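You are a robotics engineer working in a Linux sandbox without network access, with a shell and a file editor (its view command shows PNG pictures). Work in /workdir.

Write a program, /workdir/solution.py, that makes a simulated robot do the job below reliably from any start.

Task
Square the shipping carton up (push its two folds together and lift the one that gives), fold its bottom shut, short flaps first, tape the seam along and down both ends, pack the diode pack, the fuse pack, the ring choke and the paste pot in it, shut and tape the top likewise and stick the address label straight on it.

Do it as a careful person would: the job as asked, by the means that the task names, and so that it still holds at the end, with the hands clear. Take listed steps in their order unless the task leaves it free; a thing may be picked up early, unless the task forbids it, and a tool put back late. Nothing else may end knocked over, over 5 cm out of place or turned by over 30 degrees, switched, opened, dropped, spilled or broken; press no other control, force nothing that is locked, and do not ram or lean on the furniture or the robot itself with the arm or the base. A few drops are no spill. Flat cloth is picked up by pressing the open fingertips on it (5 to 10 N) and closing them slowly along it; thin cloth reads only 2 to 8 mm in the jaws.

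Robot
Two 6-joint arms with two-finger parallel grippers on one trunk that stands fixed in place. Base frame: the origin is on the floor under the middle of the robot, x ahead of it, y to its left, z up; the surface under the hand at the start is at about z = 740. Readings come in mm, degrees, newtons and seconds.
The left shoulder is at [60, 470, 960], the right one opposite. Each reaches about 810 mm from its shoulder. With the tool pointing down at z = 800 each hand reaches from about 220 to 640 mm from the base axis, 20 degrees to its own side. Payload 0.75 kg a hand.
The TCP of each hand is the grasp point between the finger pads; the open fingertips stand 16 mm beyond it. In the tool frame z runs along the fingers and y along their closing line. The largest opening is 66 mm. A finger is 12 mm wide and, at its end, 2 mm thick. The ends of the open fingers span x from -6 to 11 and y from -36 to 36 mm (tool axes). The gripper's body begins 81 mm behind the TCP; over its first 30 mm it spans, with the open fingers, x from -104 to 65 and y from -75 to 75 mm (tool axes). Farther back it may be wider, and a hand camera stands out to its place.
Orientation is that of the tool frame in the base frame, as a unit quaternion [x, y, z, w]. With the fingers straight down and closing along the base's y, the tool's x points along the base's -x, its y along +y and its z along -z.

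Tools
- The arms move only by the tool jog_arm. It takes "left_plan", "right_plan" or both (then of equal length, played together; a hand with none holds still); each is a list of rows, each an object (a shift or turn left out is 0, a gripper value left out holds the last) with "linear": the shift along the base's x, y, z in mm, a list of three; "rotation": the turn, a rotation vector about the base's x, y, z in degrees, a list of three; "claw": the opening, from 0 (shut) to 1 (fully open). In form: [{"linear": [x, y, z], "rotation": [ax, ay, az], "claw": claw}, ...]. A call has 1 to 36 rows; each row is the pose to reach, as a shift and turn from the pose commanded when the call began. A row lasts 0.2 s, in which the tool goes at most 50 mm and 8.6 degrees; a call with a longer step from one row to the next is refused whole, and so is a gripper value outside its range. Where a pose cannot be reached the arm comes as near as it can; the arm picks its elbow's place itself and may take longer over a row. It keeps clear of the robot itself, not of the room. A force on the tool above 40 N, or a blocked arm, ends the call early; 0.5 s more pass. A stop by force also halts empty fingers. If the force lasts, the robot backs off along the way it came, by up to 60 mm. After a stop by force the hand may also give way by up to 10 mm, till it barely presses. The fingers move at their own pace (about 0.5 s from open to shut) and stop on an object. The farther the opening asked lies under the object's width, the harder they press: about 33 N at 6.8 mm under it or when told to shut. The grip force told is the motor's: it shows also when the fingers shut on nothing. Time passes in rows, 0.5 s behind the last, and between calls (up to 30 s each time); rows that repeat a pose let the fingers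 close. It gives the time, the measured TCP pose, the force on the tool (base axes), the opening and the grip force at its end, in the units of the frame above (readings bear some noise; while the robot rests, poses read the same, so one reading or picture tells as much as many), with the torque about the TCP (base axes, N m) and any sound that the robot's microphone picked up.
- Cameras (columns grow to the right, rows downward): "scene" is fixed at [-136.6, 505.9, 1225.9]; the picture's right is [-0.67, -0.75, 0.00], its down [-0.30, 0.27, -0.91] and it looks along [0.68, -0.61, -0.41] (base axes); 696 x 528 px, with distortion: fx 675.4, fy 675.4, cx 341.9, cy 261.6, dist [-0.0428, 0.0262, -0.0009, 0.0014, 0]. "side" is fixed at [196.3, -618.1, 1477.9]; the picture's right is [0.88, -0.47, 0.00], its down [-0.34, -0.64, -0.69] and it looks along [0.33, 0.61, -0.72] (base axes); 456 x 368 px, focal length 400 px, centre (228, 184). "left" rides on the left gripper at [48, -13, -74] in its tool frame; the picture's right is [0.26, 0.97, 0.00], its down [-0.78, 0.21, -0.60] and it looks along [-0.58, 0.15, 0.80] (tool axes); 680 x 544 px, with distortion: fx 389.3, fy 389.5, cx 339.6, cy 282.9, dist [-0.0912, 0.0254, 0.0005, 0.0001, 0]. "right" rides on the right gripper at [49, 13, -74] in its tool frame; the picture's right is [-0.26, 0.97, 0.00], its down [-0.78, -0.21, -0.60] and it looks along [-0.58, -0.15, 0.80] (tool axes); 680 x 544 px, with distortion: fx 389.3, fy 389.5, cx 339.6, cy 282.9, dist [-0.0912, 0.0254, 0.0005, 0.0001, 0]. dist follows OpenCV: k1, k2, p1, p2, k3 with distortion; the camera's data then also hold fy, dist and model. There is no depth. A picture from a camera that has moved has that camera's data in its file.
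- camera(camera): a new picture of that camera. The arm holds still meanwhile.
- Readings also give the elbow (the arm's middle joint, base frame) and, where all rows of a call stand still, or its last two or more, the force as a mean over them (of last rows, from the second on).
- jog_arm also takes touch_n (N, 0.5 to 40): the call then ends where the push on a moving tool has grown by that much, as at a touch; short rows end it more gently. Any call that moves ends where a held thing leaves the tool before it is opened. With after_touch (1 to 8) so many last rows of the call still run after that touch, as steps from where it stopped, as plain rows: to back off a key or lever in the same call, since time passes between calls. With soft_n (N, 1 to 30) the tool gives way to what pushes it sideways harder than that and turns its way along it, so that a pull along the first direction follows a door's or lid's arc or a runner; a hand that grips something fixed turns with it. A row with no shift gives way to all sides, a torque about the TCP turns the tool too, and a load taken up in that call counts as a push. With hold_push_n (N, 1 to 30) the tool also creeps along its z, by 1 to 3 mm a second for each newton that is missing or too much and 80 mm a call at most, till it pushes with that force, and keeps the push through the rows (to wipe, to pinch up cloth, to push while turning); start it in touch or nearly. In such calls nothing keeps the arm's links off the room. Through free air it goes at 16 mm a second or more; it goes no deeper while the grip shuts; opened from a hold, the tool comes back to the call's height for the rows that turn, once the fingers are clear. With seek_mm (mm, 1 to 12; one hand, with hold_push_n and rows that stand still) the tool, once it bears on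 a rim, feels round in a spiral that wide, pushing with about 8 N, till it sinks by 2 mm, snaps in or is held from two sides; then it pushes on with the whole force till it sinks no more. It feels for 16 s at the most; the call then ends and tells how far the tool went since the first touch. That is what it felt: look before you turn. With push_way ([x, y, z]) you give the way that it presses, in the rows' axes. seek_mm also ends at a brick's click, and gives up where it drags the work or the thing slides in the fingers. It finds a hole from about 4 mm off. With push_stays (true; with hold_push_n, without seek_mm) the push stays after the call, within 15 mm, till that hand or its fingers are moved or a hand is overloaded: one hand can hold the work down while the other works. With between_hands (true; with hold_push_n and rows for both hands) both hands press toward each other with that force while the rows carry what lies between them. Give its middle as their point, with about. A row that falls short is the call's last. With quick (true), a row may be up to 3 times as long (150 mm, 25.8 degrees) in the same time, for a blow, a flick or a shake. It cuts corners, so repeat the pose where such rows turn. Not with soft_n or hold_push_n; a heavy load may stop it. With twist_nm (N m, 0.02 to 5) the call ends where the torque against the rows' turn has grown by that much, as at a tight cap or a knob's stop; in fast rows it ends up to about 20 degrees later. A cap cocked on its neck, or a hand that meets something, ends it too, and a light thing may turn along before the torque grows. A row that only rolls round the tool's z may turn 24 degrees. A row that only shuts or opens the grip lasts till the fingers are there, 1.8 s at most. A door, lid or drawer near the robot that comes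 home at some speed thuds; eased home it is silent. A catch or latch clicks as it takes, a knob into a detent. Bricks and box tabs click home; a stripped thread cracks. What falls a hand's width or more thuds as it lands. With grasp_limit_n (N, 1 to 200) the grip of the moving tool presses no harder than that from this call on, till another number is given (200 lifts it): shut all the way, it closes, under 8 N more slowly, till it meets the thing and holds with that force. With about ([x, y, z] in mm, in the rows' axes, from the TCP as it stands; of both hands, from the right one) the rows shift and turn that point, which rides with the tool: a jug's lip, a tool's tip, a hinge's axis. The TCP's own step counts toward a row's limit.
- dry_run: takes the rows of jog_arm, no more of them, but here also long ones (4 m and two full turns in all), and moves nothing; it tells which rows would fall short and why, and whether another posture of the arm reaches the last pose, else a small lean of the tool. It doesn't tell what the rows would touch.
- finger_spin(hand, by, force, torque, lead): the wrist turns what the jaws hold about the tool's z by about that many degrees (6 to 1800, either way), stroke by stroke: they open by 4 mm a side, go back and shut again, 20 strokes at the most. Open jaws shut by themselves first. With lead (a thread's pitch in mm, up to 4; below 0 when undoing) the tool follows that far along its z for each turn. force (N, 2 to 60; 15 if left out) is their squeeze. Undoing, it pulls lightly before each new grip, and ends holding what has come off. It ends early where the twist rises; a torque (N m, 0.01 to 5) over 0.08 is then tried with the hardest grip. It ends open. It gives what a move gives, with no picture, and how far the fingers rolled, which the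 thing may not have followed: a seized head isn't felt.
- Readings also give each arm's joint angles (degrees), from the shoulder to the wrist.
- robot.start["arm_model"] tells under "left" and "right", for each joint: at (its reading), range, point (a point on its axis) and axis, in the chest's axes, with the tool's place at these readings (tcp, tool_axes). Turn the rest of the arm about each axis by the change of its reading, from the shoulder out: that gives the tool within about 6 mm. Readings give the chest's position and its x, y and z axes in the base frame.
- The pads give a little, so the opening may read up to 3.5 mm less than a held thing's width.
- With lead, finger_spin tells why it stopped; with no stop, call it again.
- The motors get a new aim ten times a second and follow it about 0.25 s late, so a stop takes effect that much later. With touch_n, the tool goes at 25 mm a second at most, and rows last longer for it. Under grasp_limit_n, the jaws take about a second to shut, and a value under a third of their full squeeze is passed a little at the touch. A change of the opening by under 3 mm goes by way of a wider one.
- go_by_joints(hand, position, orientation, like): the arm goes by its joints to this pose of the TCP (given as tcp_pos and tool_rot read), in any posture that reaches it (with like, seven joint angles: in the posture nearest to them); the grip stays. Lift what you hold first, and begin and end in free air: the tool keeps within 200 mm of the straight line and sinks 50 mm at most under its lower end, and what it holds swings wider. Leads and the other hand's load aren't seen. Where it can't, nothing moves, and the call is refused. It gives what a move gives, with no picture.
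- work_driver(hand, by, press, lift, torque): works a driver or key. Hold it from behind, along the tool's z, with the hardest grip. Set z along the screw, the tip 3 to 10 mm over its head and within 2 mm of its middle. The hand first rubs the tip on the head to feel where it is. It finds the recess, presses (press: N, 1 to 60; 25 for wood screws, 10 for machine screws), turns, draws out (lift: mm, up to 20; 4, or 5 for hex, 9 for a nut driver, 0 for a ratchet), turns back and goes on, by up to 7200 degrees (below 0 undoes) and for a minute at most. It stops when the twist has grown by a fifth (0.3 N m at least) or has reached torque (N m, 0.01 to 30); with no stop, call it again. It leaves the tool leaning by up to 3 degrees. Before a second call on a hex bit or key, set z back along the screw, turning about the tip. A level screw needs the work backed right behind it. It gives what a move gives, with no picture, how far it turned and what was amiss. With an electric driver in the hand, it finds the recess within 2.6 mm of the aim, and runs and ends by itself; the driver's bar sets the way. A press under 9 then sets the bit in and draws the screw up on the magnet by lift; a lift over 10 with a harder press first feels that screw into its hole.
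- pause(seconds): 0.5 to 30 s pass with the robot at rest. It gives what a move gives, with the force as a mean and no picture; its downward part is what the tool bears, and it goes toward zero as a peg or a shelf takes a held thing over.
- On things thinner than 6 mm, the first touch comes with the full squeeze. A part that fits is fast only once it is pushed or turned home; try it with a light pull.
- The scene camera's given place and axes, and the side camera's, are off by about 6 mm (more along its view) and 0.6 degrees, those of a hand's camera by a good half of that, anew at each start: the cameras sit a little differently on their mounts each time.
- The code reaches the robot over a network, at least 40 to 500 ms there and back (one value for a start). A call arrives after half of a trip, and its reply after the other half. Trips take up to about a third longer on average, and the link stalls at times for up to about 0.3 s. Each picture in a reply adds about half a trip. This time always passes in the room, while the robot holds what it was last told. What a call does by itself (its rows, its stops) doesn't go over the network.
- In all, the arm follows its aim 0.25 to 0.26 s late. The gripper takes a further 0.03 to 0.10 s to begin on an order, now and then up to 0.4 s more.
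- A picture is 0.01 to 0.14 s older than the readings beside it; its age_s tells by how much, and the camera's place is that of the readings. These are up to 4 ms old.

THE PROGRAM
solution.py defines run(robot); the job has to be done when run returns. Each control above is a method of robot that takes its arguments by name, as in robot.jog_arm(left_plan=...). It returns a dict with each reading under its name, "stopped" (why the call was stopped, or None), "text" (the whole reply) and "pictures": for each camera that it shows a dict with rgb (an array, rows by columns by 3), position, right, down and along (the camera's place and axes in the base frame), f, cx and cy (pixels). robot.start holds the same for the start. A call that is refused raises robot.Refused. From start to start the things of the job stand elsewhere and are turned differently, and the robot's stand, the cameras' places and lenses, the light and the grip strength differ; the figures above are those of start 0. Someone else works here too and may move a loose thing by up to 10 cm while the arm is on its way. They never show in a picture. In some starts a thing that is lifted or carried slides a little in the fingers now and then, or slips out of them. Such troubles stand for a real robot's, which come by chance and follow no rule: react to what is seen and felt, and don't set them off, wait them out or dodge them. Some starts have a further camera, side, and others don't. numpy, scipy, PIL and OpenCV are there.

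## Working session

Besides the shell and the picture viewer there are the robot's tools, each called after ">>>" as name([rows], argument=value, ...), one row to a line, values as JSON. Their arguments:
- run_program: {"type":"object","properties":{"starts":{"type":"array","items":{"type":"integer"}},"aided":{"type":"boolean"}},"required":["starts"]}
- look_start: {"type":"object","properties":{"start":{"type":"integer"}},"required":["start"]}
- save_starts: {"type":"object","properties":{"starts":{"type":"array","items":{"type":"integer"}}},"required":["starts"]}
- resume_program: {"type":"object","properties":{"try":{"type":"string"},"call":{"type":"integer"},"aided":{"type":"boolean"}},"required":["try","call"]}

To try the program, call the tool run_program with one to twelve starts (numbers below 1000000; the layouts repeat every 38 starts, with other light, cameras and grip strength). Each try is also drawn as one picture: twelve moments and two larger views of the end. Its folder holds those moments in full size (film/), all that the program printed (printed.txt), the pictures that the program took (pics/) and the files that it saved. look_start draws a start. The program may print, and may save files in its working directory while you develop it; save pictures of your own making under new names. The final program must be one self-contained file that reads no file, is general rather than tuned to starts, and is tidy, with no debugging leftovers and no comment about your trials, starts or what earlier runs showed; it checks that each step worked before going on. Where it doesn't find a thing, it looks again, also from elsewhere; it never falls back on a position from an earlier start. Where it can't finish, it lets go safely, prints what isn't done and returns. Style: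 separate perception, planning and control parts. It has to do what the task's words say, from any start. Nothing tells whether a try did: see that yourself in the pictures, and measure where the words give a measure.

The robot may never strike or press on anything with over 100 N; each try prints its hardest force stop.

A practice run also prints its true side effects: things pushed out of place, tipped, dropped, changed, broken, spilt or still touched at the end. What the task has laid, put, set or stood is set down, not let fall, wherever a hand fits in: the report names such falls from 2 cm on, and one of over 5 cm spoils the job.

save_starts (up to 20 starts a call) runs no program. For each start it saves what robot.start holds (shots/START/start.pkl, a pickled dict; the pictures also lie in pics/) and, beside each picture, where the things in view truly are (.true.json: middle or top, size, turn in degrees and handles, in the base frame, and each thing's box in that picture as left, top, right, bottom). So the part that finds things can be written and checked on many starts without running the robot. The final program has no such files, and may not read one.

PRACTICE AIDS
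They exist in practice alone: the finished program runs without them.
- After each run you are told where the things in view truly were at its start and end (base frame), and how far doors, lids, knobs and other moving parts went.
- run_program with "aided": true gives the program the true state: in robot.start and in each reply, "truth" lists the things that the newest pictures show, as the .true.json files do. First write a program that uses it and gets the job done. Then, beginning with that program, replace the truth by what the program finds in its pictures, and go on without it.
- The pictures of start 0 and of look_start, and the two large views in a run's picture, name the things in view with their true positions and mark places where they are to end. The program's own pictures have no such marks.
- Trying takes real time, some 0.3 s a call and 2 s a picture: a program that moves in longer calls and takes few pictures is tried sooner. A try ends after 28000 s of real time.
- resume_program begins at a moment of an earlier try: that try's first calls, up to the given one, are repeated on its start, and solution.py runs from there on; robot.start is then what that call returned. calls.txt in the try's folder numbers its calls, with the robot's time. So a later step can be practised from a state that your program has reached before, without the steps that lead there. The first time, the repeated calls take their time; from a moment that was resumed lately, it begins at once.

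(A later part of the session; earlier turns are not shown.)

```bash
cd /workdir && sed -n 1,360p prog/d_stages.py
```

```text
from d_planning import *


# ======================================================================================
# Planning of the steps: where the carton is to stand, and how each hand meets it
# ======================================================================================

ENOUGH = 12.0
ROLLS = tuple(range(-180, 180, 30))
TIP = np.array([(x, y, 16.0) for x in (-2, 8) for y in (-2, 2)])
SHANK = np.array([(x, y, 0.0) for x in (-6, 11) for y in (-8, 8)])


@dataclass
class Plan:
    """For each hand a function that gives its pose, and how safe the whole is; below 0 it is not."""
    score: float
    tools: dict

    def poses(self, *sample):
        return {hand: tool(*sample) for hand, tool in self.tools.items()}

    def ways(self, samples):
        return {hand: [tool(*sample) for sample in samples] for hand, tool in self.tools.items()}


@dataclass
class Wish:
    """One hand's part in a step: its pose as tool(value, *sample), and the values to choose from."""
    hand: str
    tool: object
    options: list
    gap: float = 0
    elbow: float = FREE_ELBOW
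    load: np.ndarray = field(default_factory=lambda: NO_BALLS)
    standoff: float = STANDOFF


def plan_hands(scene, samples, cartons, *wishes, touched=('carton', 'table')):
    """Chooses for one hand after the other. cartons holds the carton's state at each sample, or is None."""
    fixed = scene.only(*(name for name in touched if name != 'carton' and name not in scene.goods))
    near = [fixed + (carton.blocks() if carton else []) for carton in cartons or [None] * len(samples)]
    plan, other = Plan(AMPLE, {}), None
    for wish in wishes:
        reach = Reach(wish.hand, scene.blocks(*touched), near, wish.gap, wish.load, wish.elbow, other)
        score, plan.tools[wish.hand] = reach.best(wish.tool, samples, wish.options, wish.standoff)
        plan.score = min(plan.score, score)
        if score < -20:
            return Plan(score, {rest.hand: functools.partial(rest.tool, rest.options[0][1]) for rest in wishes} | plan.tools)
        balls = np.vstack([finger_balls(round(wish.gap)), wish.load, body_balls(wish.hand)])
        other = [arm_balls(wish.hand, joints, balls) for joints in postures(wish.hand, plan.ways(samples)[wish.hand])]
    return plan


@functools.cache
def stances(azimuths, leans, rolls=ROLLS):
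    """Tool axes to choose from, each with a cost; the first azimuth and the first lean cost nothing."""
    return [(abs(azimuth - azimuths[0]) / 20 + abs(lean - leans[0]) / 6, leaning(azimuth, lean, roll))
            for azimuth in azimuths for lean in leans for roll in rolls]


def lowest(tool):
    return apply(tool, TIP)[:, 2].min()


def toward_shoulder(hand, point):
    return atan2(*(SHOULDER[hand] - point)[1::-1])


def clearance(scene, cartons):
    """The least distance between the carton, in any of these states, and the other things or the bench's edge."""
    points = np.array([carton.points() for carton in cartons])
    gaps = block_gaps(points, 0, scene.blocks('carton', 'table', 'stand'))
    inward = (points - scene.edge[:3, 3]) @ scene.edge[:3, 0]
    return np.minimum(gaps, np.where(points[..., 2] < scene.table + 5, inward + 15, np.inf).min(1))


def passage(scene, way):
    """The clearance along a way; as much as is lacking at its start is forgiven until it has left there."""
    gaps = clearance(scene, way)
    return (gaps + max(ENOUGH - gaps[0], 0) * np.linspace(1.5, 0, len(way)).clip(0, 1)).min()


def slides(start, goal):
    """Ways over the bench: shifting and turning at once, shifting first, or turning first."""
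    swing, shift = wrap(yaw_of(goal.frame) - yaw_of(start.frame)), goal.middle - start.middle
    even = np.linspace(0, 1, 7)
    early, late = (2 * even).clip(0, 1), (2 * even - 1).clip(0, 1)
    return [[start.moved(along * shift, around * swing) for along, around in zip(*shares)]
            for shares in ((even, even), (early, late), (late, early))]


def best_slide(scene, start, goal):
    best = (-np.inf, None)
    for way in slides(start, goal):
        if best[0] < ENOUGH:
            best = max(best, (passage(scene, way), way), key=lambda pair: pair[0])
    return best


def best_place(carton, seeds, scores, moving=4.0):
    """Where the least of scores(carton there) is highest; any move from the present place has a cost.

    seeds are rows of x, y and yaw for the carton's middle. Returns that score and the carton there.
    """
    here = np.append(carton.middle[:2], yaw_of(carton.frame))
    best = {'value': -np.inf}

    def consider(place):
        change = place - here
        there = carton.moved(np.append(change[:2], 0), change[2]) if change.any() else carton
        cost = moving * change.any() + np.hypot(*change[:2]) / 150 + abs(change[2]) / 60
        score = ENOUGH
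        for part in itertools.chain([ENOUGH], scores(there)):
            score = min(score, part)
            value = score - cost - 30 * (score < 0)
            if value <= best['value']:
                return False
        best.update(value=value, score=score, carton=there, place=place)
        return True

    for place in [here] + [np.array(seed, float) for seed in seeds]:
        consider(place)
    for size in (1, 0.5):
        steps = size * np.vstack([np.diag((24, 24, 10)), np.diag((-24, -24, -10))])
        for _ in range(6):
            if not any(consider(best['place'] + step) for step in steps):
                break
    return best['score'], best['carton']


def grid(xs, ys, yaws):
    return list(itertools.product(xs, ys, yaws))


def plan_look(scene, hand, mount, other, point, azimuth, elevation, distance, steady):
    """A pose from which the hand's camera sees the point from about that side; if steady, at just that elevation."""
    def tool(value):
        swing, rise, far, roll = value
        ray = -(heading(azimuth + swing) * cos(elevation + rise) + Z * sin(elevation + rise))
        camera = axes_from(ray, np.cross(ray, heading(azimuth + swing) - Z)) @ rot_z(roll) @ rot_x(-15)
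        return pose(camera, point - ray * distance * far) @ inverse(mount)

    options = [(abs(swing) / 8 + abs(rise) / 4 + abs(far - 1) * 20 + abs(roll) / 40, (swing, rise, far, roll))
               for swing in (-50, -25, 0, 25, 50) for rise in ((0,) if steady else (-24, -12, 0, 12)) for far in (0.8, 1, 1.3, 1.7)
               for roll in (-90, -45, 0, 45, 90, 180)]
    score, tool = Reach(hand, scene.blocks(), gap=FULL_GAP, other=[other]).best(tool, [()], options)
    return Plan(score, {hand: tool})


def plan_retreat(scene, hand, tool, gap, load, other):
    """A pose a little farther from everything, or None if the hand is clear."""
    reach = Reach(hand, scene.blocks(), gap=gap, load=load, other=[other] * 2)
    if reach.margins([[tool]])[0] > ENOUGH:
        return None
    away = unit((tool[:3, 3] - (scene.carton.middle if scene.carton else SHOULDER[OTHER[hand]])) * (1, 1, 0) + 1e-6)
    goals = [shifted(tool, 45 * unit(way)) for way in (-tool[:3, 2], Z - tool[:3, 2], Z, away + Z, away)]
    margins = reach.margins([[goal] for goal in goals]) + reach.margins([[blend(tool, goal, 0.4)] for goal in goals])
    return goals[int(np.argmax(margins + (4, 3, 4, 0, 0)))] if margins.max() > -60 else None


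# ---- Making room. The left hand can only just reach the carton, and the label feeder may stand in its way.

ROOMY = 230.0    # a feeder this far to the left hinders nothing


def feeder_gap(scene, frames):
    """The least distance between the feeder at these frames and the other things or the bench's edge."""
    outline = np.array([(x, y, z) for x in (-1, 0, 1) for y in (-1, -0.5, 0, 0.5, 1) for z in (0.1, 1)]) * FEEDER_SIZE * (0.5, 0.5, 1)
    points = np.vstack([apply(frame, outline) for frame in frames])
    inward = (points - scene.edge[:3, 3]) @ scene.edge[:3, 0]
    return min(block_gaps(points, 0, scene.blocks('feeder', 'label', 'table')), inward.min() + 30)


def plan_shove(scene, shift):
    """Both open fingertips push the feeder by the shift; the tool takes the share of it, and how far it stays off."""
    side = np.sign(shift @ scene.feeder[:3, 1])
    hand = 'right' if side > 0 else 'left'
    face = scene.feeder @ flat_pose(0, -side * FEEDER_SIZE[1] / 2, 24, -side * 90)

    def tool(stance, share, out):
        return shifted(face @ touching(stance, out * X, X, FULL_GAP), share * shift)

    options = [(cost + abs(tilt) / 8, rot_x(tilt) @ stance) for tilt in (0, -12, 12) for cost, stance in stances((0,), (40, 30, 50, 60), (0, 180))]
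    return plan_hands(replace(scene, feeder=shifted(scene.feeder, shift), label=None), [(0, 15), (0.5, 0), (1, 0)], None,
                      Wish(hand, tool, options, FULL_GAP, 54, standoff=30), touched=('table', 'feeder'))


def room_shift(scene):
    """The shift that takes the feeder well to the left, about square to its side, or None."""
    def score(shift):
        return min(feeder_gap(scene, [shifted(scene.feeder, share * shift) for share in (0.25, 0.5, 0.75, 1)]) + 4, plan_shove(scene, shift).score, 8)

    square = yaw_of(scene.feeder) + 90
    for length in np.arange(ROOMY - scene.feeder[1, 3], 40, -20):
        shift = max((length * heading(square + swing) for swing in (0, -8, 8, -16, 16)), key=score)
        if score(shift) > 0:
            return shift
    return None


def yielding_scores(scene, carton, shift):
    yield clearance(replace(scene, feeder=shifted(scene.feeder, shift), label=None), [carton]).min()


# ---- Squaring up. In the carton's footing the left fold lies at x = -100 and the right one at +240.

def plan_drag(scene, way, hands):
    """Fingertips that press on the flat carton and take it along; two of them stand well apart, so as to turn it."""
    def distance(hand, spot):
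        return max(np.linalg.norm((apply(carton.footing(), spot) - SHOULDER[hand])[:2]) for carton in (way[0], way[-1]))

    def wish(hand, spots):
        def tool(value, carton):
            return touching(value[0], apply(carton.footing(), value[1]), Z)

        options = [(cost + max(distance(hand, spot) - 520, 0) / 25, (rot_z(toward_shoulder(hand, apply(way[0].footing(), spot))) @ stance, spot))
                   for spot in spots for cost, stance in stances((0, -30, 30), (15, 30, 42, 52), (-180, -90, 0, 90))]
        return Wish(hand, tool, options)

    spots = np.array([(along, across, 10) for along in (-75, 0, 75, 150, 215) for across in (-80, 0, 80)], float)
    nearest = min(spots, key=lambda spot: distance('left', spot))
    wishes = {('right',): [wish('right', [spots[7]])],
              HANDS: [wish('left', [nearest]), wish('right', spots[np.linalg.norm(spots - nearest, axis=1) > 190])]}
    return plan_hands(scene, [(carton,) for carton in way[::2]], None, *wishes[hands])


def leading(stance):
    """The fingertip's corner that leads along -x, and its height above the lowest one."""
    corners_ = TIP @ stance.T
    index = np.argmin(corners_[:, 0] - 1e-3 * corners_[:, 2])
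    return TIP[index], corners_[index, 2] - corners_[:, 2].min()


@functools.cache
def fold_stances(hand):
    """The folds lock unless a corner of the fingertip meets them at the height of the hinge."""
    leans, rises = {'left': ((24, 32, 40), (2.6, 4.8)), 'right': ((19, 25, 32), (0, 6))}[hand]
    return [(cost, stance) for cost, stance in stances((0, -20, 20, -40, 40), leans)
            if (SHANK @ stance.T)[:, 0].min() > (TIP @ stance.T)[:, 0].min() + 1 and rises[0] <= leading(stance)[1] <= rises[1]]


def plan_opening(scene, carton):
    """The left fingertip rests on the bench at its fold; the right one follows the fold that rises."""
    footing = carton.footing()

    def left(stance, skew, out):
        corner, rise = leading(stance)
        return footing @ with_tip_at(rot_z(180) @ stance, np.array([-LENGTH / 2 - out, 0, rise]), corner)

    def right(stance, skew, out):
        fold = np.array([LENGTH / 2 + WIDTH * cos(skew) + out, 0, BOARD + 0.8 + WIDTH * sin(skew)])
        return footing @ with_tip_at(stance, fold, leading(stance)[0])

    samples = [(FLAT, 12), (FLAT, -5), (30, -5), (60, -5), (20, 20)]
    return plan_hands(scene, samples, [replace(carton, skew=skew) for skew, _ in samples],
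                      Wish('left', left, fold_stances('left'), elbow=LOADED_ELBOW, standoff=30),
                      Wish('right', right, fold_stances('right'), standoff=30))


def plan_overbend(scene, carton):
    """The left fingertip pins a flap of the lowest wall; the right one leads the right wall past the square."""
    footing = carton.footing()

    def left(value, angle, radius, off):
        stance, along = value
        return footing @ touching(stance, np.array([along, -106, BOARD]), Z)

    def right(stance, angle, radius, off):
        outward, normal = np.array([cos(angle), 0, sin(angle)]), np.array([sin(angle), 0, -cos(angle)])
        point = np.array([LENGTH / 2, -15, BOARD]) + radius * outward + off * normal
        return footing @ with_tip_at(stance, point, leading(stance)[0])

    pins = [(cost + (40 - along) / 15, (stance, along)) for along in (40, 5, -30)
            for cost, stance in stances((-115, -135), (52, 45, 58), (-90, -60, -30, 0, 30, 60, 90))]
    samples = [(10, 165, BOARD), (30, 133, 17), (60, 133, 7), (90, 133, BOARD), (135, 133, BOARD), (60, 150, 30)]
    return plan_hands(scene, samples, [replace(carton, skew=skew) for skew in (21, 35, 62, 90, 135, 90)],
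                      Wish('left', left, pins), Wish('right', right, fold_stances('right'), standoff=30))


def squaring_scores(scene, carton):
    yield clearance(scene, [replace(carton, skew=skew) for skew in (FLAT, 90, 135)]).min()
    yield plan_opening(scene, carton).score
    yield plan_overbend(scene, carton).score
    square = replace(carton, skew=90)
    yield max(plan_pinch(scene, carry_way(scene, square, stood_up(scene, square, x))).score for x in (390, 440))


# ---- Moving the squared carton

def stood_up(scene, carton, x):
    """The squared carton, that far ahead, after a quarter turn that brings its near flaps up."""
    return Carton(flat_pose(x, *carton.middle[1:], yaw_of(carton.frame)), carton.skew).on(scene.table)


def squeeze_frame(start, goal):
    """In the carton's frame: the middle between the fingertips, x toward the right hand's wall and z up.

    For a quarter turn it lies low on the side that is to rise, so that the carton's own weight turns it.
    Also returns half the width there and the angle of that turn.
    """
    rotation = start.frame[:3, :3]
    axis = int(abs(rotation[1, 1]) > 0.6 * abs(rotation[1, 0]) and abs(rotation[2, 1]) < 0.5)
    up, rising = rotation[2].round(), goal.frame[2, :3].round()
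    axes = axes_from(up, -np.sign(rotation[1, axis]) * np.eye(3)[axis])
    roll = atan2(rising @ axes[:, 1], rising @ up)
    return pose(axes, (rising * (84, 0, 62) - up * (48, 0, 62)) * (abs(roll) > 1)), OUTER[axis], roll


def carry_way(scene, start, goal):
    """The carton lifted, rolled about the line between the hands, and set down."""
    grip, _, roll = squeeze_frame(start, goal)
    first, last = (carton.frame @ pose(grip[:3, :3]) for carton in (start, goal))
    swing = wrap(yaw_of(last) - yaw_of(first))
    frames = [pose(rot_z(yaw_of(first) + share * swing) @ rot_x(share * roll) @ grip[:3, :3].T,
                   (1 - share) * first[:3, 3] + share * last[:3, 3]) for share in np.linspace(0, 1, 13)]
    lifts = np.interp(range(13), (0, 7, 10, 12), (3, 16, 16, 6)) * (abs(roll) > 1)
    return [start] + [start.at(frame).on(scene.table + lift) for frame, lift in zip(frames, lifts)] + [goal]


def pivoting(rotation, point, normal):
    """Tool pose whose foremost fingertip corner, or the middle of such an edge, meets a face at the point."""
    depths = TIP @ rotation.T @ normal
    return with_tip_at(rotation, point, np.average(TIP, 0, np.exp((depths.min() - depths) / 0.4)))


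def plan_carry(scene, start, goal):
    """A fingertip on each of two opposite walls. The right hand turns with the carton, so as not to brake it."""
    grip, half, roll = squeeze_frame(start, goal)
    way = carry_way(scene, start, goal)

    def left(value, carton, out):
        held = carton.frame @ grip
        follows, stance = value
        level = rot_z(yaw_of(held if follows else start.frame @ grip))
        return pivoting(level @ stance, apply(held, -(half + out) * X), -held[:3, 0])

    def right(stance, carton, out):
        return carton.frame @ grip @ pivoting(stance, (half + out) * X, X)

    turning = abs(wrap(yaw_of(goal.frame @ grip) - yaw_of(start.frame @ grip))) > 15
    rolls = (-180, -120, -60, 0, 60, 120)
    pivots = [(cost, (follows, stance)) for follows in ((1, 0) if turning else (1,))
              for cost, stance in stances((180, 160, 200, 140, 220), (45, 35, 55, 65), rolls)]
    drivers = [(cost + abs(tilt) / 20, rot_x(tilt - roll / 2) @ stance) for tilt in (0, -15, 15, -30, 30)
               for cost, stance in stances((0,), (50, 40, 60), rolls)]
    cartons = [way[k] for k in (0, 0, 4, 7, 10, -1, -1)]
    plan = plan_hands(scene, list(zip(cartons, (20, 0, 0, 0, 0, 0, 20))), cartons,
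                      Wish('left', left, pivots, standoff=30), Wish('right', right, drivers, standoff=30))
    return Plan(min(plan.score, passage(scene, way[1::2])), plan.tools)


def plan_tumble(scene, carton):
    """Where the carton is to be after the next quarter turn that brings its shut end down."""
    def scores(there):
        yield plan_carry(scene, carton, there).score
        if carton.standing:
            yield plan_carry(scene, there, tumbled(there, way)).score

    def tumbled(start, angle):
```

```bash
cd /workdir && sed -n 360,720p prog/d_stages.py
```

```text
    def tumbled(start, angle):
        return start.at(start.frame @ pose(rot_y(angle))).on(scene.table)

    found = []
    for way in (90, -90):
        if tumbled(carton, way).frame[2, 2] < 0.5:
            found.append(best_place(tumbled(carton, way), (), scores, 0))
    return max(found, key=lambda pair: pair[0])[1]


@functools.cache
def pinches(index):
    """Grips on the edge of a flap, in its frame, each with a cost."""
    return [(abs(along) / 20 + abs(slant) / 15, pose(rot_x(slant) @ axes_from(-Z, side * Y), (BOARD / 2, along, FLAP - 15)))
            for along in ((0,) if index < 2 else (0, -40, 40)) for slant in (0, -18, 18, -35, 35, -50, 50) for side in (-1, 1)]


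def plan_pinch(scene, way):
    """One hand holds a flap that stands straight out, and leads the carton along the way."""
    start = way[0]

    def tool(grip, carton):
        return carton.frame @ grip

    options = [(cost + 2 * (index < 2), inverse(start.frame) @ start.flap(index, 0) @ grip) for index in range(4)
               if abs(start.up[index]) < 15 and start.flap(index, 0)[2, 3] > scene.table + 40 for cost, grip in pinches(index)]
    return max((plan_hands(scene, [(carton,) for carton in way], way, Wish(hand, tool, options, 30)) for hand in HANDS[::-1]),
               key=lambda plan: plan.score)


def best_way(scene, start, goal):
    """The clearance on a way to the goal, and that way: over the bench, or with a quarter turn."""
    if start.standing == goal.standing:
        return best_slide(scene, start, goal)
    way = carry_way(scene, start, goal)
    return passage(scene, way[1::2]), way


def reaching_scores(scene, start, goal):
    """How safely the carton gets from one place to another."""
    if goal is not start and start.pinchable:
        score, way = best_way(scene, start, goal)
        yield score
        yield plan_pinch(scene, way).score
    elif goal is not start and start.skew > 45:
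        yield plan_carry(scene, start, goal).score
    elif goal is not start:
        yield best_slide(scene, start, goal)[0]


# ---- Folding. Flap 0 or 3 is the right hand's, flap 1 or 2 the left's.

SHORT_FLAP, LONG_FLAP = {'right': 0, 'left': 1}, {'right': 3, 'left': 2}


def on_flap(carton, index, radius=50):
    """The fingertip on the outside of a flap at any angle; the stance's azimuth counts from the wall's normal."""
    level = carton.walls()[index][0][:3, :3]
    hinged = functools.cache(functools.partial(carton.flap, index))

    def tool(stance, angle, out):
        flap = hinged(angle)
        return touching(level @ stance, apply(flap, (BOARD + out, 0, radius)), flap[:3, 0])
    return tool


def plan_short_flaps(scene, carton):
    samples = [(0, 20), (0, 0), (45, 0), (90, 0), (130, 0), (60, 0)]
    cartons = [replace(carton, up=(angle, angle, 0, 0)) for angle, _ in samples]
    return plan_hands(scene, samples, cartons, *(Wish(hand, on_flap(carton, SHORT_FLAP[hand]),
                                                      stances((0, -30, 30), (25, 20, 32, 40))) for hand in HANDS))


def short_flap_scores(scene, carton):
    yield clearance(scene, [carton]).min()
    yield plan_short_flaps(scene, carton).score


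def plan_first_long_flap(scene, carton):
    """The right fingers, spread, hold both short flaps down while the left hand folds its long flap."""
    fold = on_flap(carton, LONG_FLAP['left'])

    def spreader(stance, angle, out, height):
        return carton.frame @ with_tip_at(stance, np.array([0, -20 - sin(8) * max(height - 47, 0), height]))

    samples = [(0, 20, 130), (0, 0, 22), (45, 0, 22), (90, 0, 22), (90, 0, 130)]
    return plan_hands(scene, samples, None, Wish('right', spreader, stances((-90,), (8,), (180,)), 50, standoff=0),
                      Wish('left', lambda stance, angle, out, height: fold(stance, angle, out),
                           stances((10, -10, 30, 50), (47, 54, 40), (180, 150, -150, 120, -120, 0))))


def plan_second_long_flap(scene, carton, left):
    """The right hand folds its long flap while the left, at the pose left, keeps the other one down."""
    samples = [(0, 20), (0, 0), (45, 0), (90, 0), (45, 0)]
    cartons = [replace(carton, up=(90, 90, 90, angle)) for angle, _ in samples]
    return plan_hands(scene, samples, cartons, Wish('left', lambda *_: left, [(0, None)], standoff=0),
                      Wish('right', on_flap(carton, LONG_FLAP['right'], 56), stances((0, -25, 25), (35, 28, 42))))


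# ---- Taping. The roller runs toward the robot; a station is its place along the seam, its height
# above the top, and the gun's tilt toward the way it runs.

GUN_GRIP = pose(axes_from(-Z, -X), (-193, 32, -11))
NOSE = np.array([(ROLLER * cos(a), ROLLER * sin(a), -GUN_HALF) for a in range(0, 360, 10)])


def gun_on_nose(table, foot, yaw, pitch):
    """The gun with its handle raised by pitch and its roller on the bench."""
    rotation = rot_z(yaw) @ rot_y(pitch)
    return pose(rotation, np.append((foot + GUN_HALF * rotation[:, 2])[:2], table - (NOSE @ rotation.T)[:, 2].min()))


def plan_raising(scene, gun):
    """The gun would pivot in the jaws if lifted level, so it is drawn up on its nose; the tool takes the share of that way."""
    def tool(value, share):
        foot, yaw = value
        drawn = np.interp(share, (0.07, 0.75), (0, 1))
        return gun_on_nose(scene.table, (1 - drawn) * gun[:3, 3] + drawn * foot,
                           yaw_of(gun) + drawn * (yaw - yaw_of(gun)), 90 * share) @ GUN_GRIP

    options = [(np.linalg.norm((x, y) - gun[:2, 3]) / 60 + abs(yaw + 90) / 15, (np.array([x, y, 0]), yaw))
               for x in (400, 450, 500) for y in (-380, -430, -480, -530) for yaw in (-90, -110, -70)]
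    load = moved_balls(inverse(GUN_GRIP), GUN_BALLS[GUN_BALLS[:, 0] < -60])
    return plan_hands(replace(scene, gun=None), [(share,) for share in (0, 0.25, 0.5, 0.75, 1)], None,
                      Wish('right', tool, options, 30, 54, load, 0), touched=('table',))


def seam_frame(carton):
    return carton.frame @ flat_pose(0, 0, OUTER[2], 180)


def gun_at(carton, along, height, tilt):
    return seam_frame(carton) @ pose(rot_z(90) @ rot_y(90) @ rot_z(tilt), (along, 0, height))


def gun_wrench(tool, force):
    """What the hand has to bear for the gun's weight and for a force at its roller."""
    gun, tcp, weight = tool @ inverse(GUN_GRIP), tool[:3, 3], GUN_WEIGHT * Z
    moment = np.cross(gun[:3, 3] - tcp, force) + np.cross(apply(gun, GUN_MIDDLE) - tcp, weight)
    return np.append(force + 1.4 * weight, moment / 1000)


def roller_force(tool, moment, way):
    """How hard the roller presses that way, told by the moment about the fingers, which reads truest."""
    idle, loaded = (gun_wrench(tool, force)[3:] @ tool[:3, 2] for force in (0 * way, way))
    return (-moment @ tool[:3, 2] - idle) / (loaded - idle)


def gun_way(scene, start, goal, load):
    """Poses for straight moves, on which the gun keeps hanging as it does."""
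    def tool(corners_, leg, share):
        return blend(corners_[leg], corners_[leg + 1], share)

    top = max(start[2, 3], goal[2, 3])
    options = [(rise / 30 + abs(late - 0.5) * 2, (start, shifted(via, Z * (top + rise - via[2, 3])), goal)) for rise in (0, 40, 80)
               for late in (0, 0.5, 1) for via in (blend(start, goal, late), pose(blend(start, goal, 0.5)[:3, :3], (start[0, 3], goal[1, 3], 0)),
                                                   pose(blend(start, goal, 0.5)[:3, :3], (goal[0, 3], start[1, 3], 0)))]
    samples = [(0, 0.33), (0, 0.67), (0, 1), (1, 0.33), (1, 0.67)]
    _, best = Reach('right', scene.blocks(), gap=22, load=load, elbow=54).best(tool, samples, options)
    return [best(0, 1), goal]


def plan_taping(scene, carton):
    """The right hand's tool takes a station and the share of the last tilt; the left one presses and braces."""
    def right(last_tilt, along, height, share, aside=0):
        return shifted(gun_at(carton, along, height, 5 + share * (last_tilt - 5)) @ GUN_GRIP, -aside * carton.frame[:3, 1])

    stations = [(-140, -40, 0, 110), (-135, -40, 0), (-112, 24, 0), (-5, 13, 0), (94, 13, 0.1), (118, 20, 1),
                (131, 8, 1), (116, -46, 1), (150, -30, 0.3), (170, 60, 0.1)]
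    gun = Wish('right', right, [(0, 64), (3, 58), (6, 52)], 22, LOADED_ELBOW, moved_balls(inverse(GUN_GRIP), GUN_BALLS), 0)
    return plan_hands(replace(scene, gun=None), stations, None, gun, touched=('carton',))


def plan_pressing(scene, carton, taping, bracing):
    """The left hand straddles the seam until the tape holds, then braces the carton beside the seam."""
    spot, gap = ((-10, 52), 0) if bracing else ((-52, 0), FULL_GAP)
    stations = [(-5, 13, 0), (45, 13, 0.05), (94, 13, 0.1), (116, -46, 1)] if bracing else [(-112, 24, 0), (-5, 13, 0)]

    def left(stance, *_):
        return carton.frame @ touching(stance, np.append(spot, OUTER[2]), Z)

    options = stances((90, 70, 110), (45, 38, 52), (180, 120, -120, 0)) if bracing else stances((140, 125, 160), (38, 30, 46), (180, 0))
    gun = Wish('right', lambda _, *station: taping.tools['right'](*station), [(0, None)], 22,
               load=moved_balls(inverse(GUN_GRIP), GUN_BALLS), standoff=0)
    return plan_hands(replace(scene, gun=None), stations, [replace(carton, up=SHUT)] * len(stations), gun, Wish('left', left, options, gap))


def plan_shutting(scene, carton, left):
    """The right hand straddles the seam and shuts both long flaps, so that the left one can take the pose left."""
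    def right(stance, height):
        return carton.frame @ touching(stance, np.array([58, 0, OUTER[2] + height]), Z)

    return plan_hands(scene, [(0,), (70,)], None, Wish('left', lambda *_: left, [(0, None)], FULL_GAP, standoff=0),
                      Wish('right', right, stances((0, 180), (0, 10, 20), (0, 180)), FULL_GAP, standoff=0))


def taping_scores(scene, carton):
    taping = plan_taping(scene, carton)
    yield taping.score
    for bracing in (True, False):
        pressing = plan_pressing(scene, carton, taping, bracing)
        yield pressing.score + 4
    yield plan_shutting(scene, carton, pressing.tools['left']()).score + 4


def long_flap_scores(scene, carton):
    yield clearance(scene, [carton]).min()
    yield from taping_scores(scene, carton)
    first = plan_first_long_flap(scene, carton)
    yield first.score
    yield plan_second_long_flap(scene, carton, first.tools['left'](90, 0, 0)).score


# ---- Packing. The left hand brings each good from the tray to a spot on the bench; the right one,
# which can lean so as to pass between the flaps, puts it in. A good's frame has x along its length.

SLOTS = {'diode pack': (32, 26), 'ring choke': (22, -43), 'fuse pack': (-32, 36), 'paste pot': (-37, -43)}
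PACKING_LEAN = 30


def grip_of(name, lean, roll, height, offset=0):
    """The tool in the good's frame: jaws level and across it, the wrist leaning toward +x, the tip at that height."""
    middle = (height + GOODS[name][2]) / 2
    return with_tip_at(leaning(0, lean, roll), np.array([offset - (middle - height) * sin(lean) / cos(lean), 0, height]))


def turned_goods(name, frame):
    """The frames that look alike to the hand."""
    return [frame @ flat_pose(0, 0, 0, yaw) for yaw in range(0, 360, 20 if name in ROUND else 180)]


def plan_taking(scene, hand, name, frame, grips):
    """The tool takes a height above the good. Jaws may come in askew, as the good turns into them."""
    def tool(value, height):
        return shifted(value[0], height * Z)

    if not grips:
        return Plan(-99, {}), None
    askew = [(0, WORLD)] if name in ROUND else [(abs(yaw) / 4 + abs(tilt) / 2 + (shift > 0) * 2, pose(rot_z(yaw) @ rot_x(tilt), shift * X))
                                                for yaw in (0, -10, 10, -17, 17) for tilt in (0, -8, 8, -16, 16) for shift in (0, 12)]
    centre = pose(None, GOODS[name][2] / 2 * Z)
    options = [(cost + extra, (turned @ centre @ twist @ inverse(centre) @ grip, grip)) for cost, grip in grips
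               for turned in turned_goods(name, frame) for extra, twist in askew]
    others = replace(scene, goods={other: place for other, place in scene.goods.items() if other != name})
    touched = ('table',) + ('tray',) * (scene.tray is not None)
    plan = plan_hands(others, [(0,), (50,)], None, Wish(hand, tool, options, taking_gap(name), STRETCHED_ELBOW), touched=touched)
    return plan, plan.tools[hand].args[0][1]


def taking_gap(name):
    return min(GOODS[name][1] + 20, FULL_GAP) if name in GOODS else 20


def handover_spots(scene, name):
    """Frames on the bench with room for a good and for the right hand that takes it, each with a cost."""
    spots = [(abs(y + 90) / 100, flat_pose(x, y, scene.table, toward_shoulder('left', np.array([x, y, 0])) + swing))
             for x in (scene.edge[0, 3] + 65, 400, 460, 520) for y in (-20, -60, -100, -140, -180) for swing in (0, -25)]
    frames, blocks = np.array([frame for _, frame in spots]), scene.blocks('table', name)
    reach = Reach('right', blocks, gap=FULL_GAP)
    grip = packing_grip('ring choke')
    room = np.maximum(*(reach.margins((frames @ turned @ grip)[:, None]) for turned in (WORLD, flat_pose(0, 0, 0, 180))))
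    return list(itertools.compress(spots, (room > 10) & (block_gaps(frames[:, None, :3, 3], 0, blocks) > 55)))


def plan_handover(scene, name, grips, hand='left'):
    """Where a hand sets a thing down; the tool takes a height above that place."""
    def tool(value, height):
        return shifted(value, height * Z)

    options = [(cost + extra, frame @ turned @ grip) for cost, frame in handover_spots(scene, name) for extra, grip in grips
               for turned in (WORLD, flat_pose(0, 0, 0, 180))[:1 + (hand == 'right' or name == 'label')]]
    if not options:
        return Plan(-99, {})
    return plan_hands(scene, [(0,), (50,)], None, Wish(hand, tool, options, FULL_GAP), touched=('table',))


def handover_grips(scene, name):
    """The left hand's grips on a good, each with a cost that also tells how well it can then be set down."""
    grips = [grip_of(name, lean, roll, 4 if name == 'ring choke' else 8) for lean in (18, 26, 34, 42, 50, 57) for roll in (0, 180)]
    scores = [plan_handover(scene, name, [(0, grip)]).score for grip in grips]
    return [(max(ENOUGH - score, 0) + index / 4, grip) for index, (score, grip) in enumerate(zip(scores, grips)) if score > 0]


def packing_grip(name):
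    """High on the good and toward its outer end, so that the gripper's body just passes over the long flap."""
    return grip_of(name, PACKING_LEAN, 0, 6 if name == 'ring choke' else 13, abs(SLOTS[name][1]) - 43)


def slot_of(carton, name):
    along, across = SLOTS[name]
    return carton.frame @ flat_pose(along, across, -SHORT_HINGE, -90 * np.sign(across))


def plan_placing(scene, carton, name):
    """The hand enters steeply and near the middle, and leans over once its camera is between the flaps.

    The tool takes the height above the slot.
    """
    along, across = SLOTS[name]
    grip, tilt = packing_grip(name), (abs(along) - 14) / 2

    def tool(_, height):
        steeper, inward, nearer = (np.interp(height, (0, 16, 36), shares) for shares in ((0, 6, 12), (0, 4, 8), (0, 0, 0.5)))
        rotation = rot_y(-np.sign(along) * tilt * (1 - nearer)) @ rot_z(-90 * np.sign(across))
        floor = -SHORT_HINGE + 4 + GOODS[name][1] / 2 * sin(tilt)
        tip = apply(pose(rotation, (along * (1 - nearer), across - np.sign(across) * inward, floor + height)) @ grip, FINGERTIP)
        return carton.frame @ with_tip_at(rotation @ rot_y(-steeper) @ grip[:3, :3], tip)

    return plan_hands(replace(scene, goods={}), [(170,), (36,), (0,)], None, Wish('right', tool, [(0, None)], FULL_GAP, standoff=0))


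def packing_scores(scene, carton, names):
    yield clearance(scene, [carton]).min()
    for name in names:
        yield plan_placing(scene, carton, name).score
    yield plan_handover(replace(scene, carton=carton), 'diode pack', [(0, grip_of('diode pack', 34, roll, 8)) for roll in (0, 180)]).score


# ---- Labelling. A label's frame has x from its free end toward its far end.

def label_grip(frame, along, height, tilt):
    return frame @ with_tip_at(axes_from((cos(tilt), 0, -sin(tilt)), Y), np.array([along, 0, height]))


def plan_peeling(scene):
    tool = label_grip(scene.label, 15 - LABEL_SIZE[0] / 2, 3, 50)
    return plan_hands(scene, [()], None, Wish('left', lambda _: tool, [(0, None)], 26), touched=('label', 'feeder'))


def label_place(carton):
    return carton.frame @ pose(None, (0, 20, OUTER[2]))


def plan_laying(scene, carton):
    """The left hand lays the label down as it hangs; the right one dabs it. Each takes its own spot."""
    place = label_place(carton)

    def right(stance, _, spot):
        return touching(stance, apply(place, spot), Z)

    samples = [((-20, 110, 40), (70, -70, 60)), ((-34, 35, 36), (70, -70, 60)), ((-42, 7, 35), (40, 0, 0)),
               ((-75, 14, 35), (40, 0, 0)), ((-110, 70, 35), (0, 0, 0))]
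    return plan_hands(scene, samples, [carton] * 5, Wish('left', lambda _, station, spot: label_grip(place, *station), [(0, None)], 10, standoff=0),
                      Wish('right', right, stances((-130, -100, -70), (25, 15, 35))))


def labelling_scores(scene, carton):
    yield clearance(scene, [carton]).min()
    yield plan_laying(scene, carton).score
```

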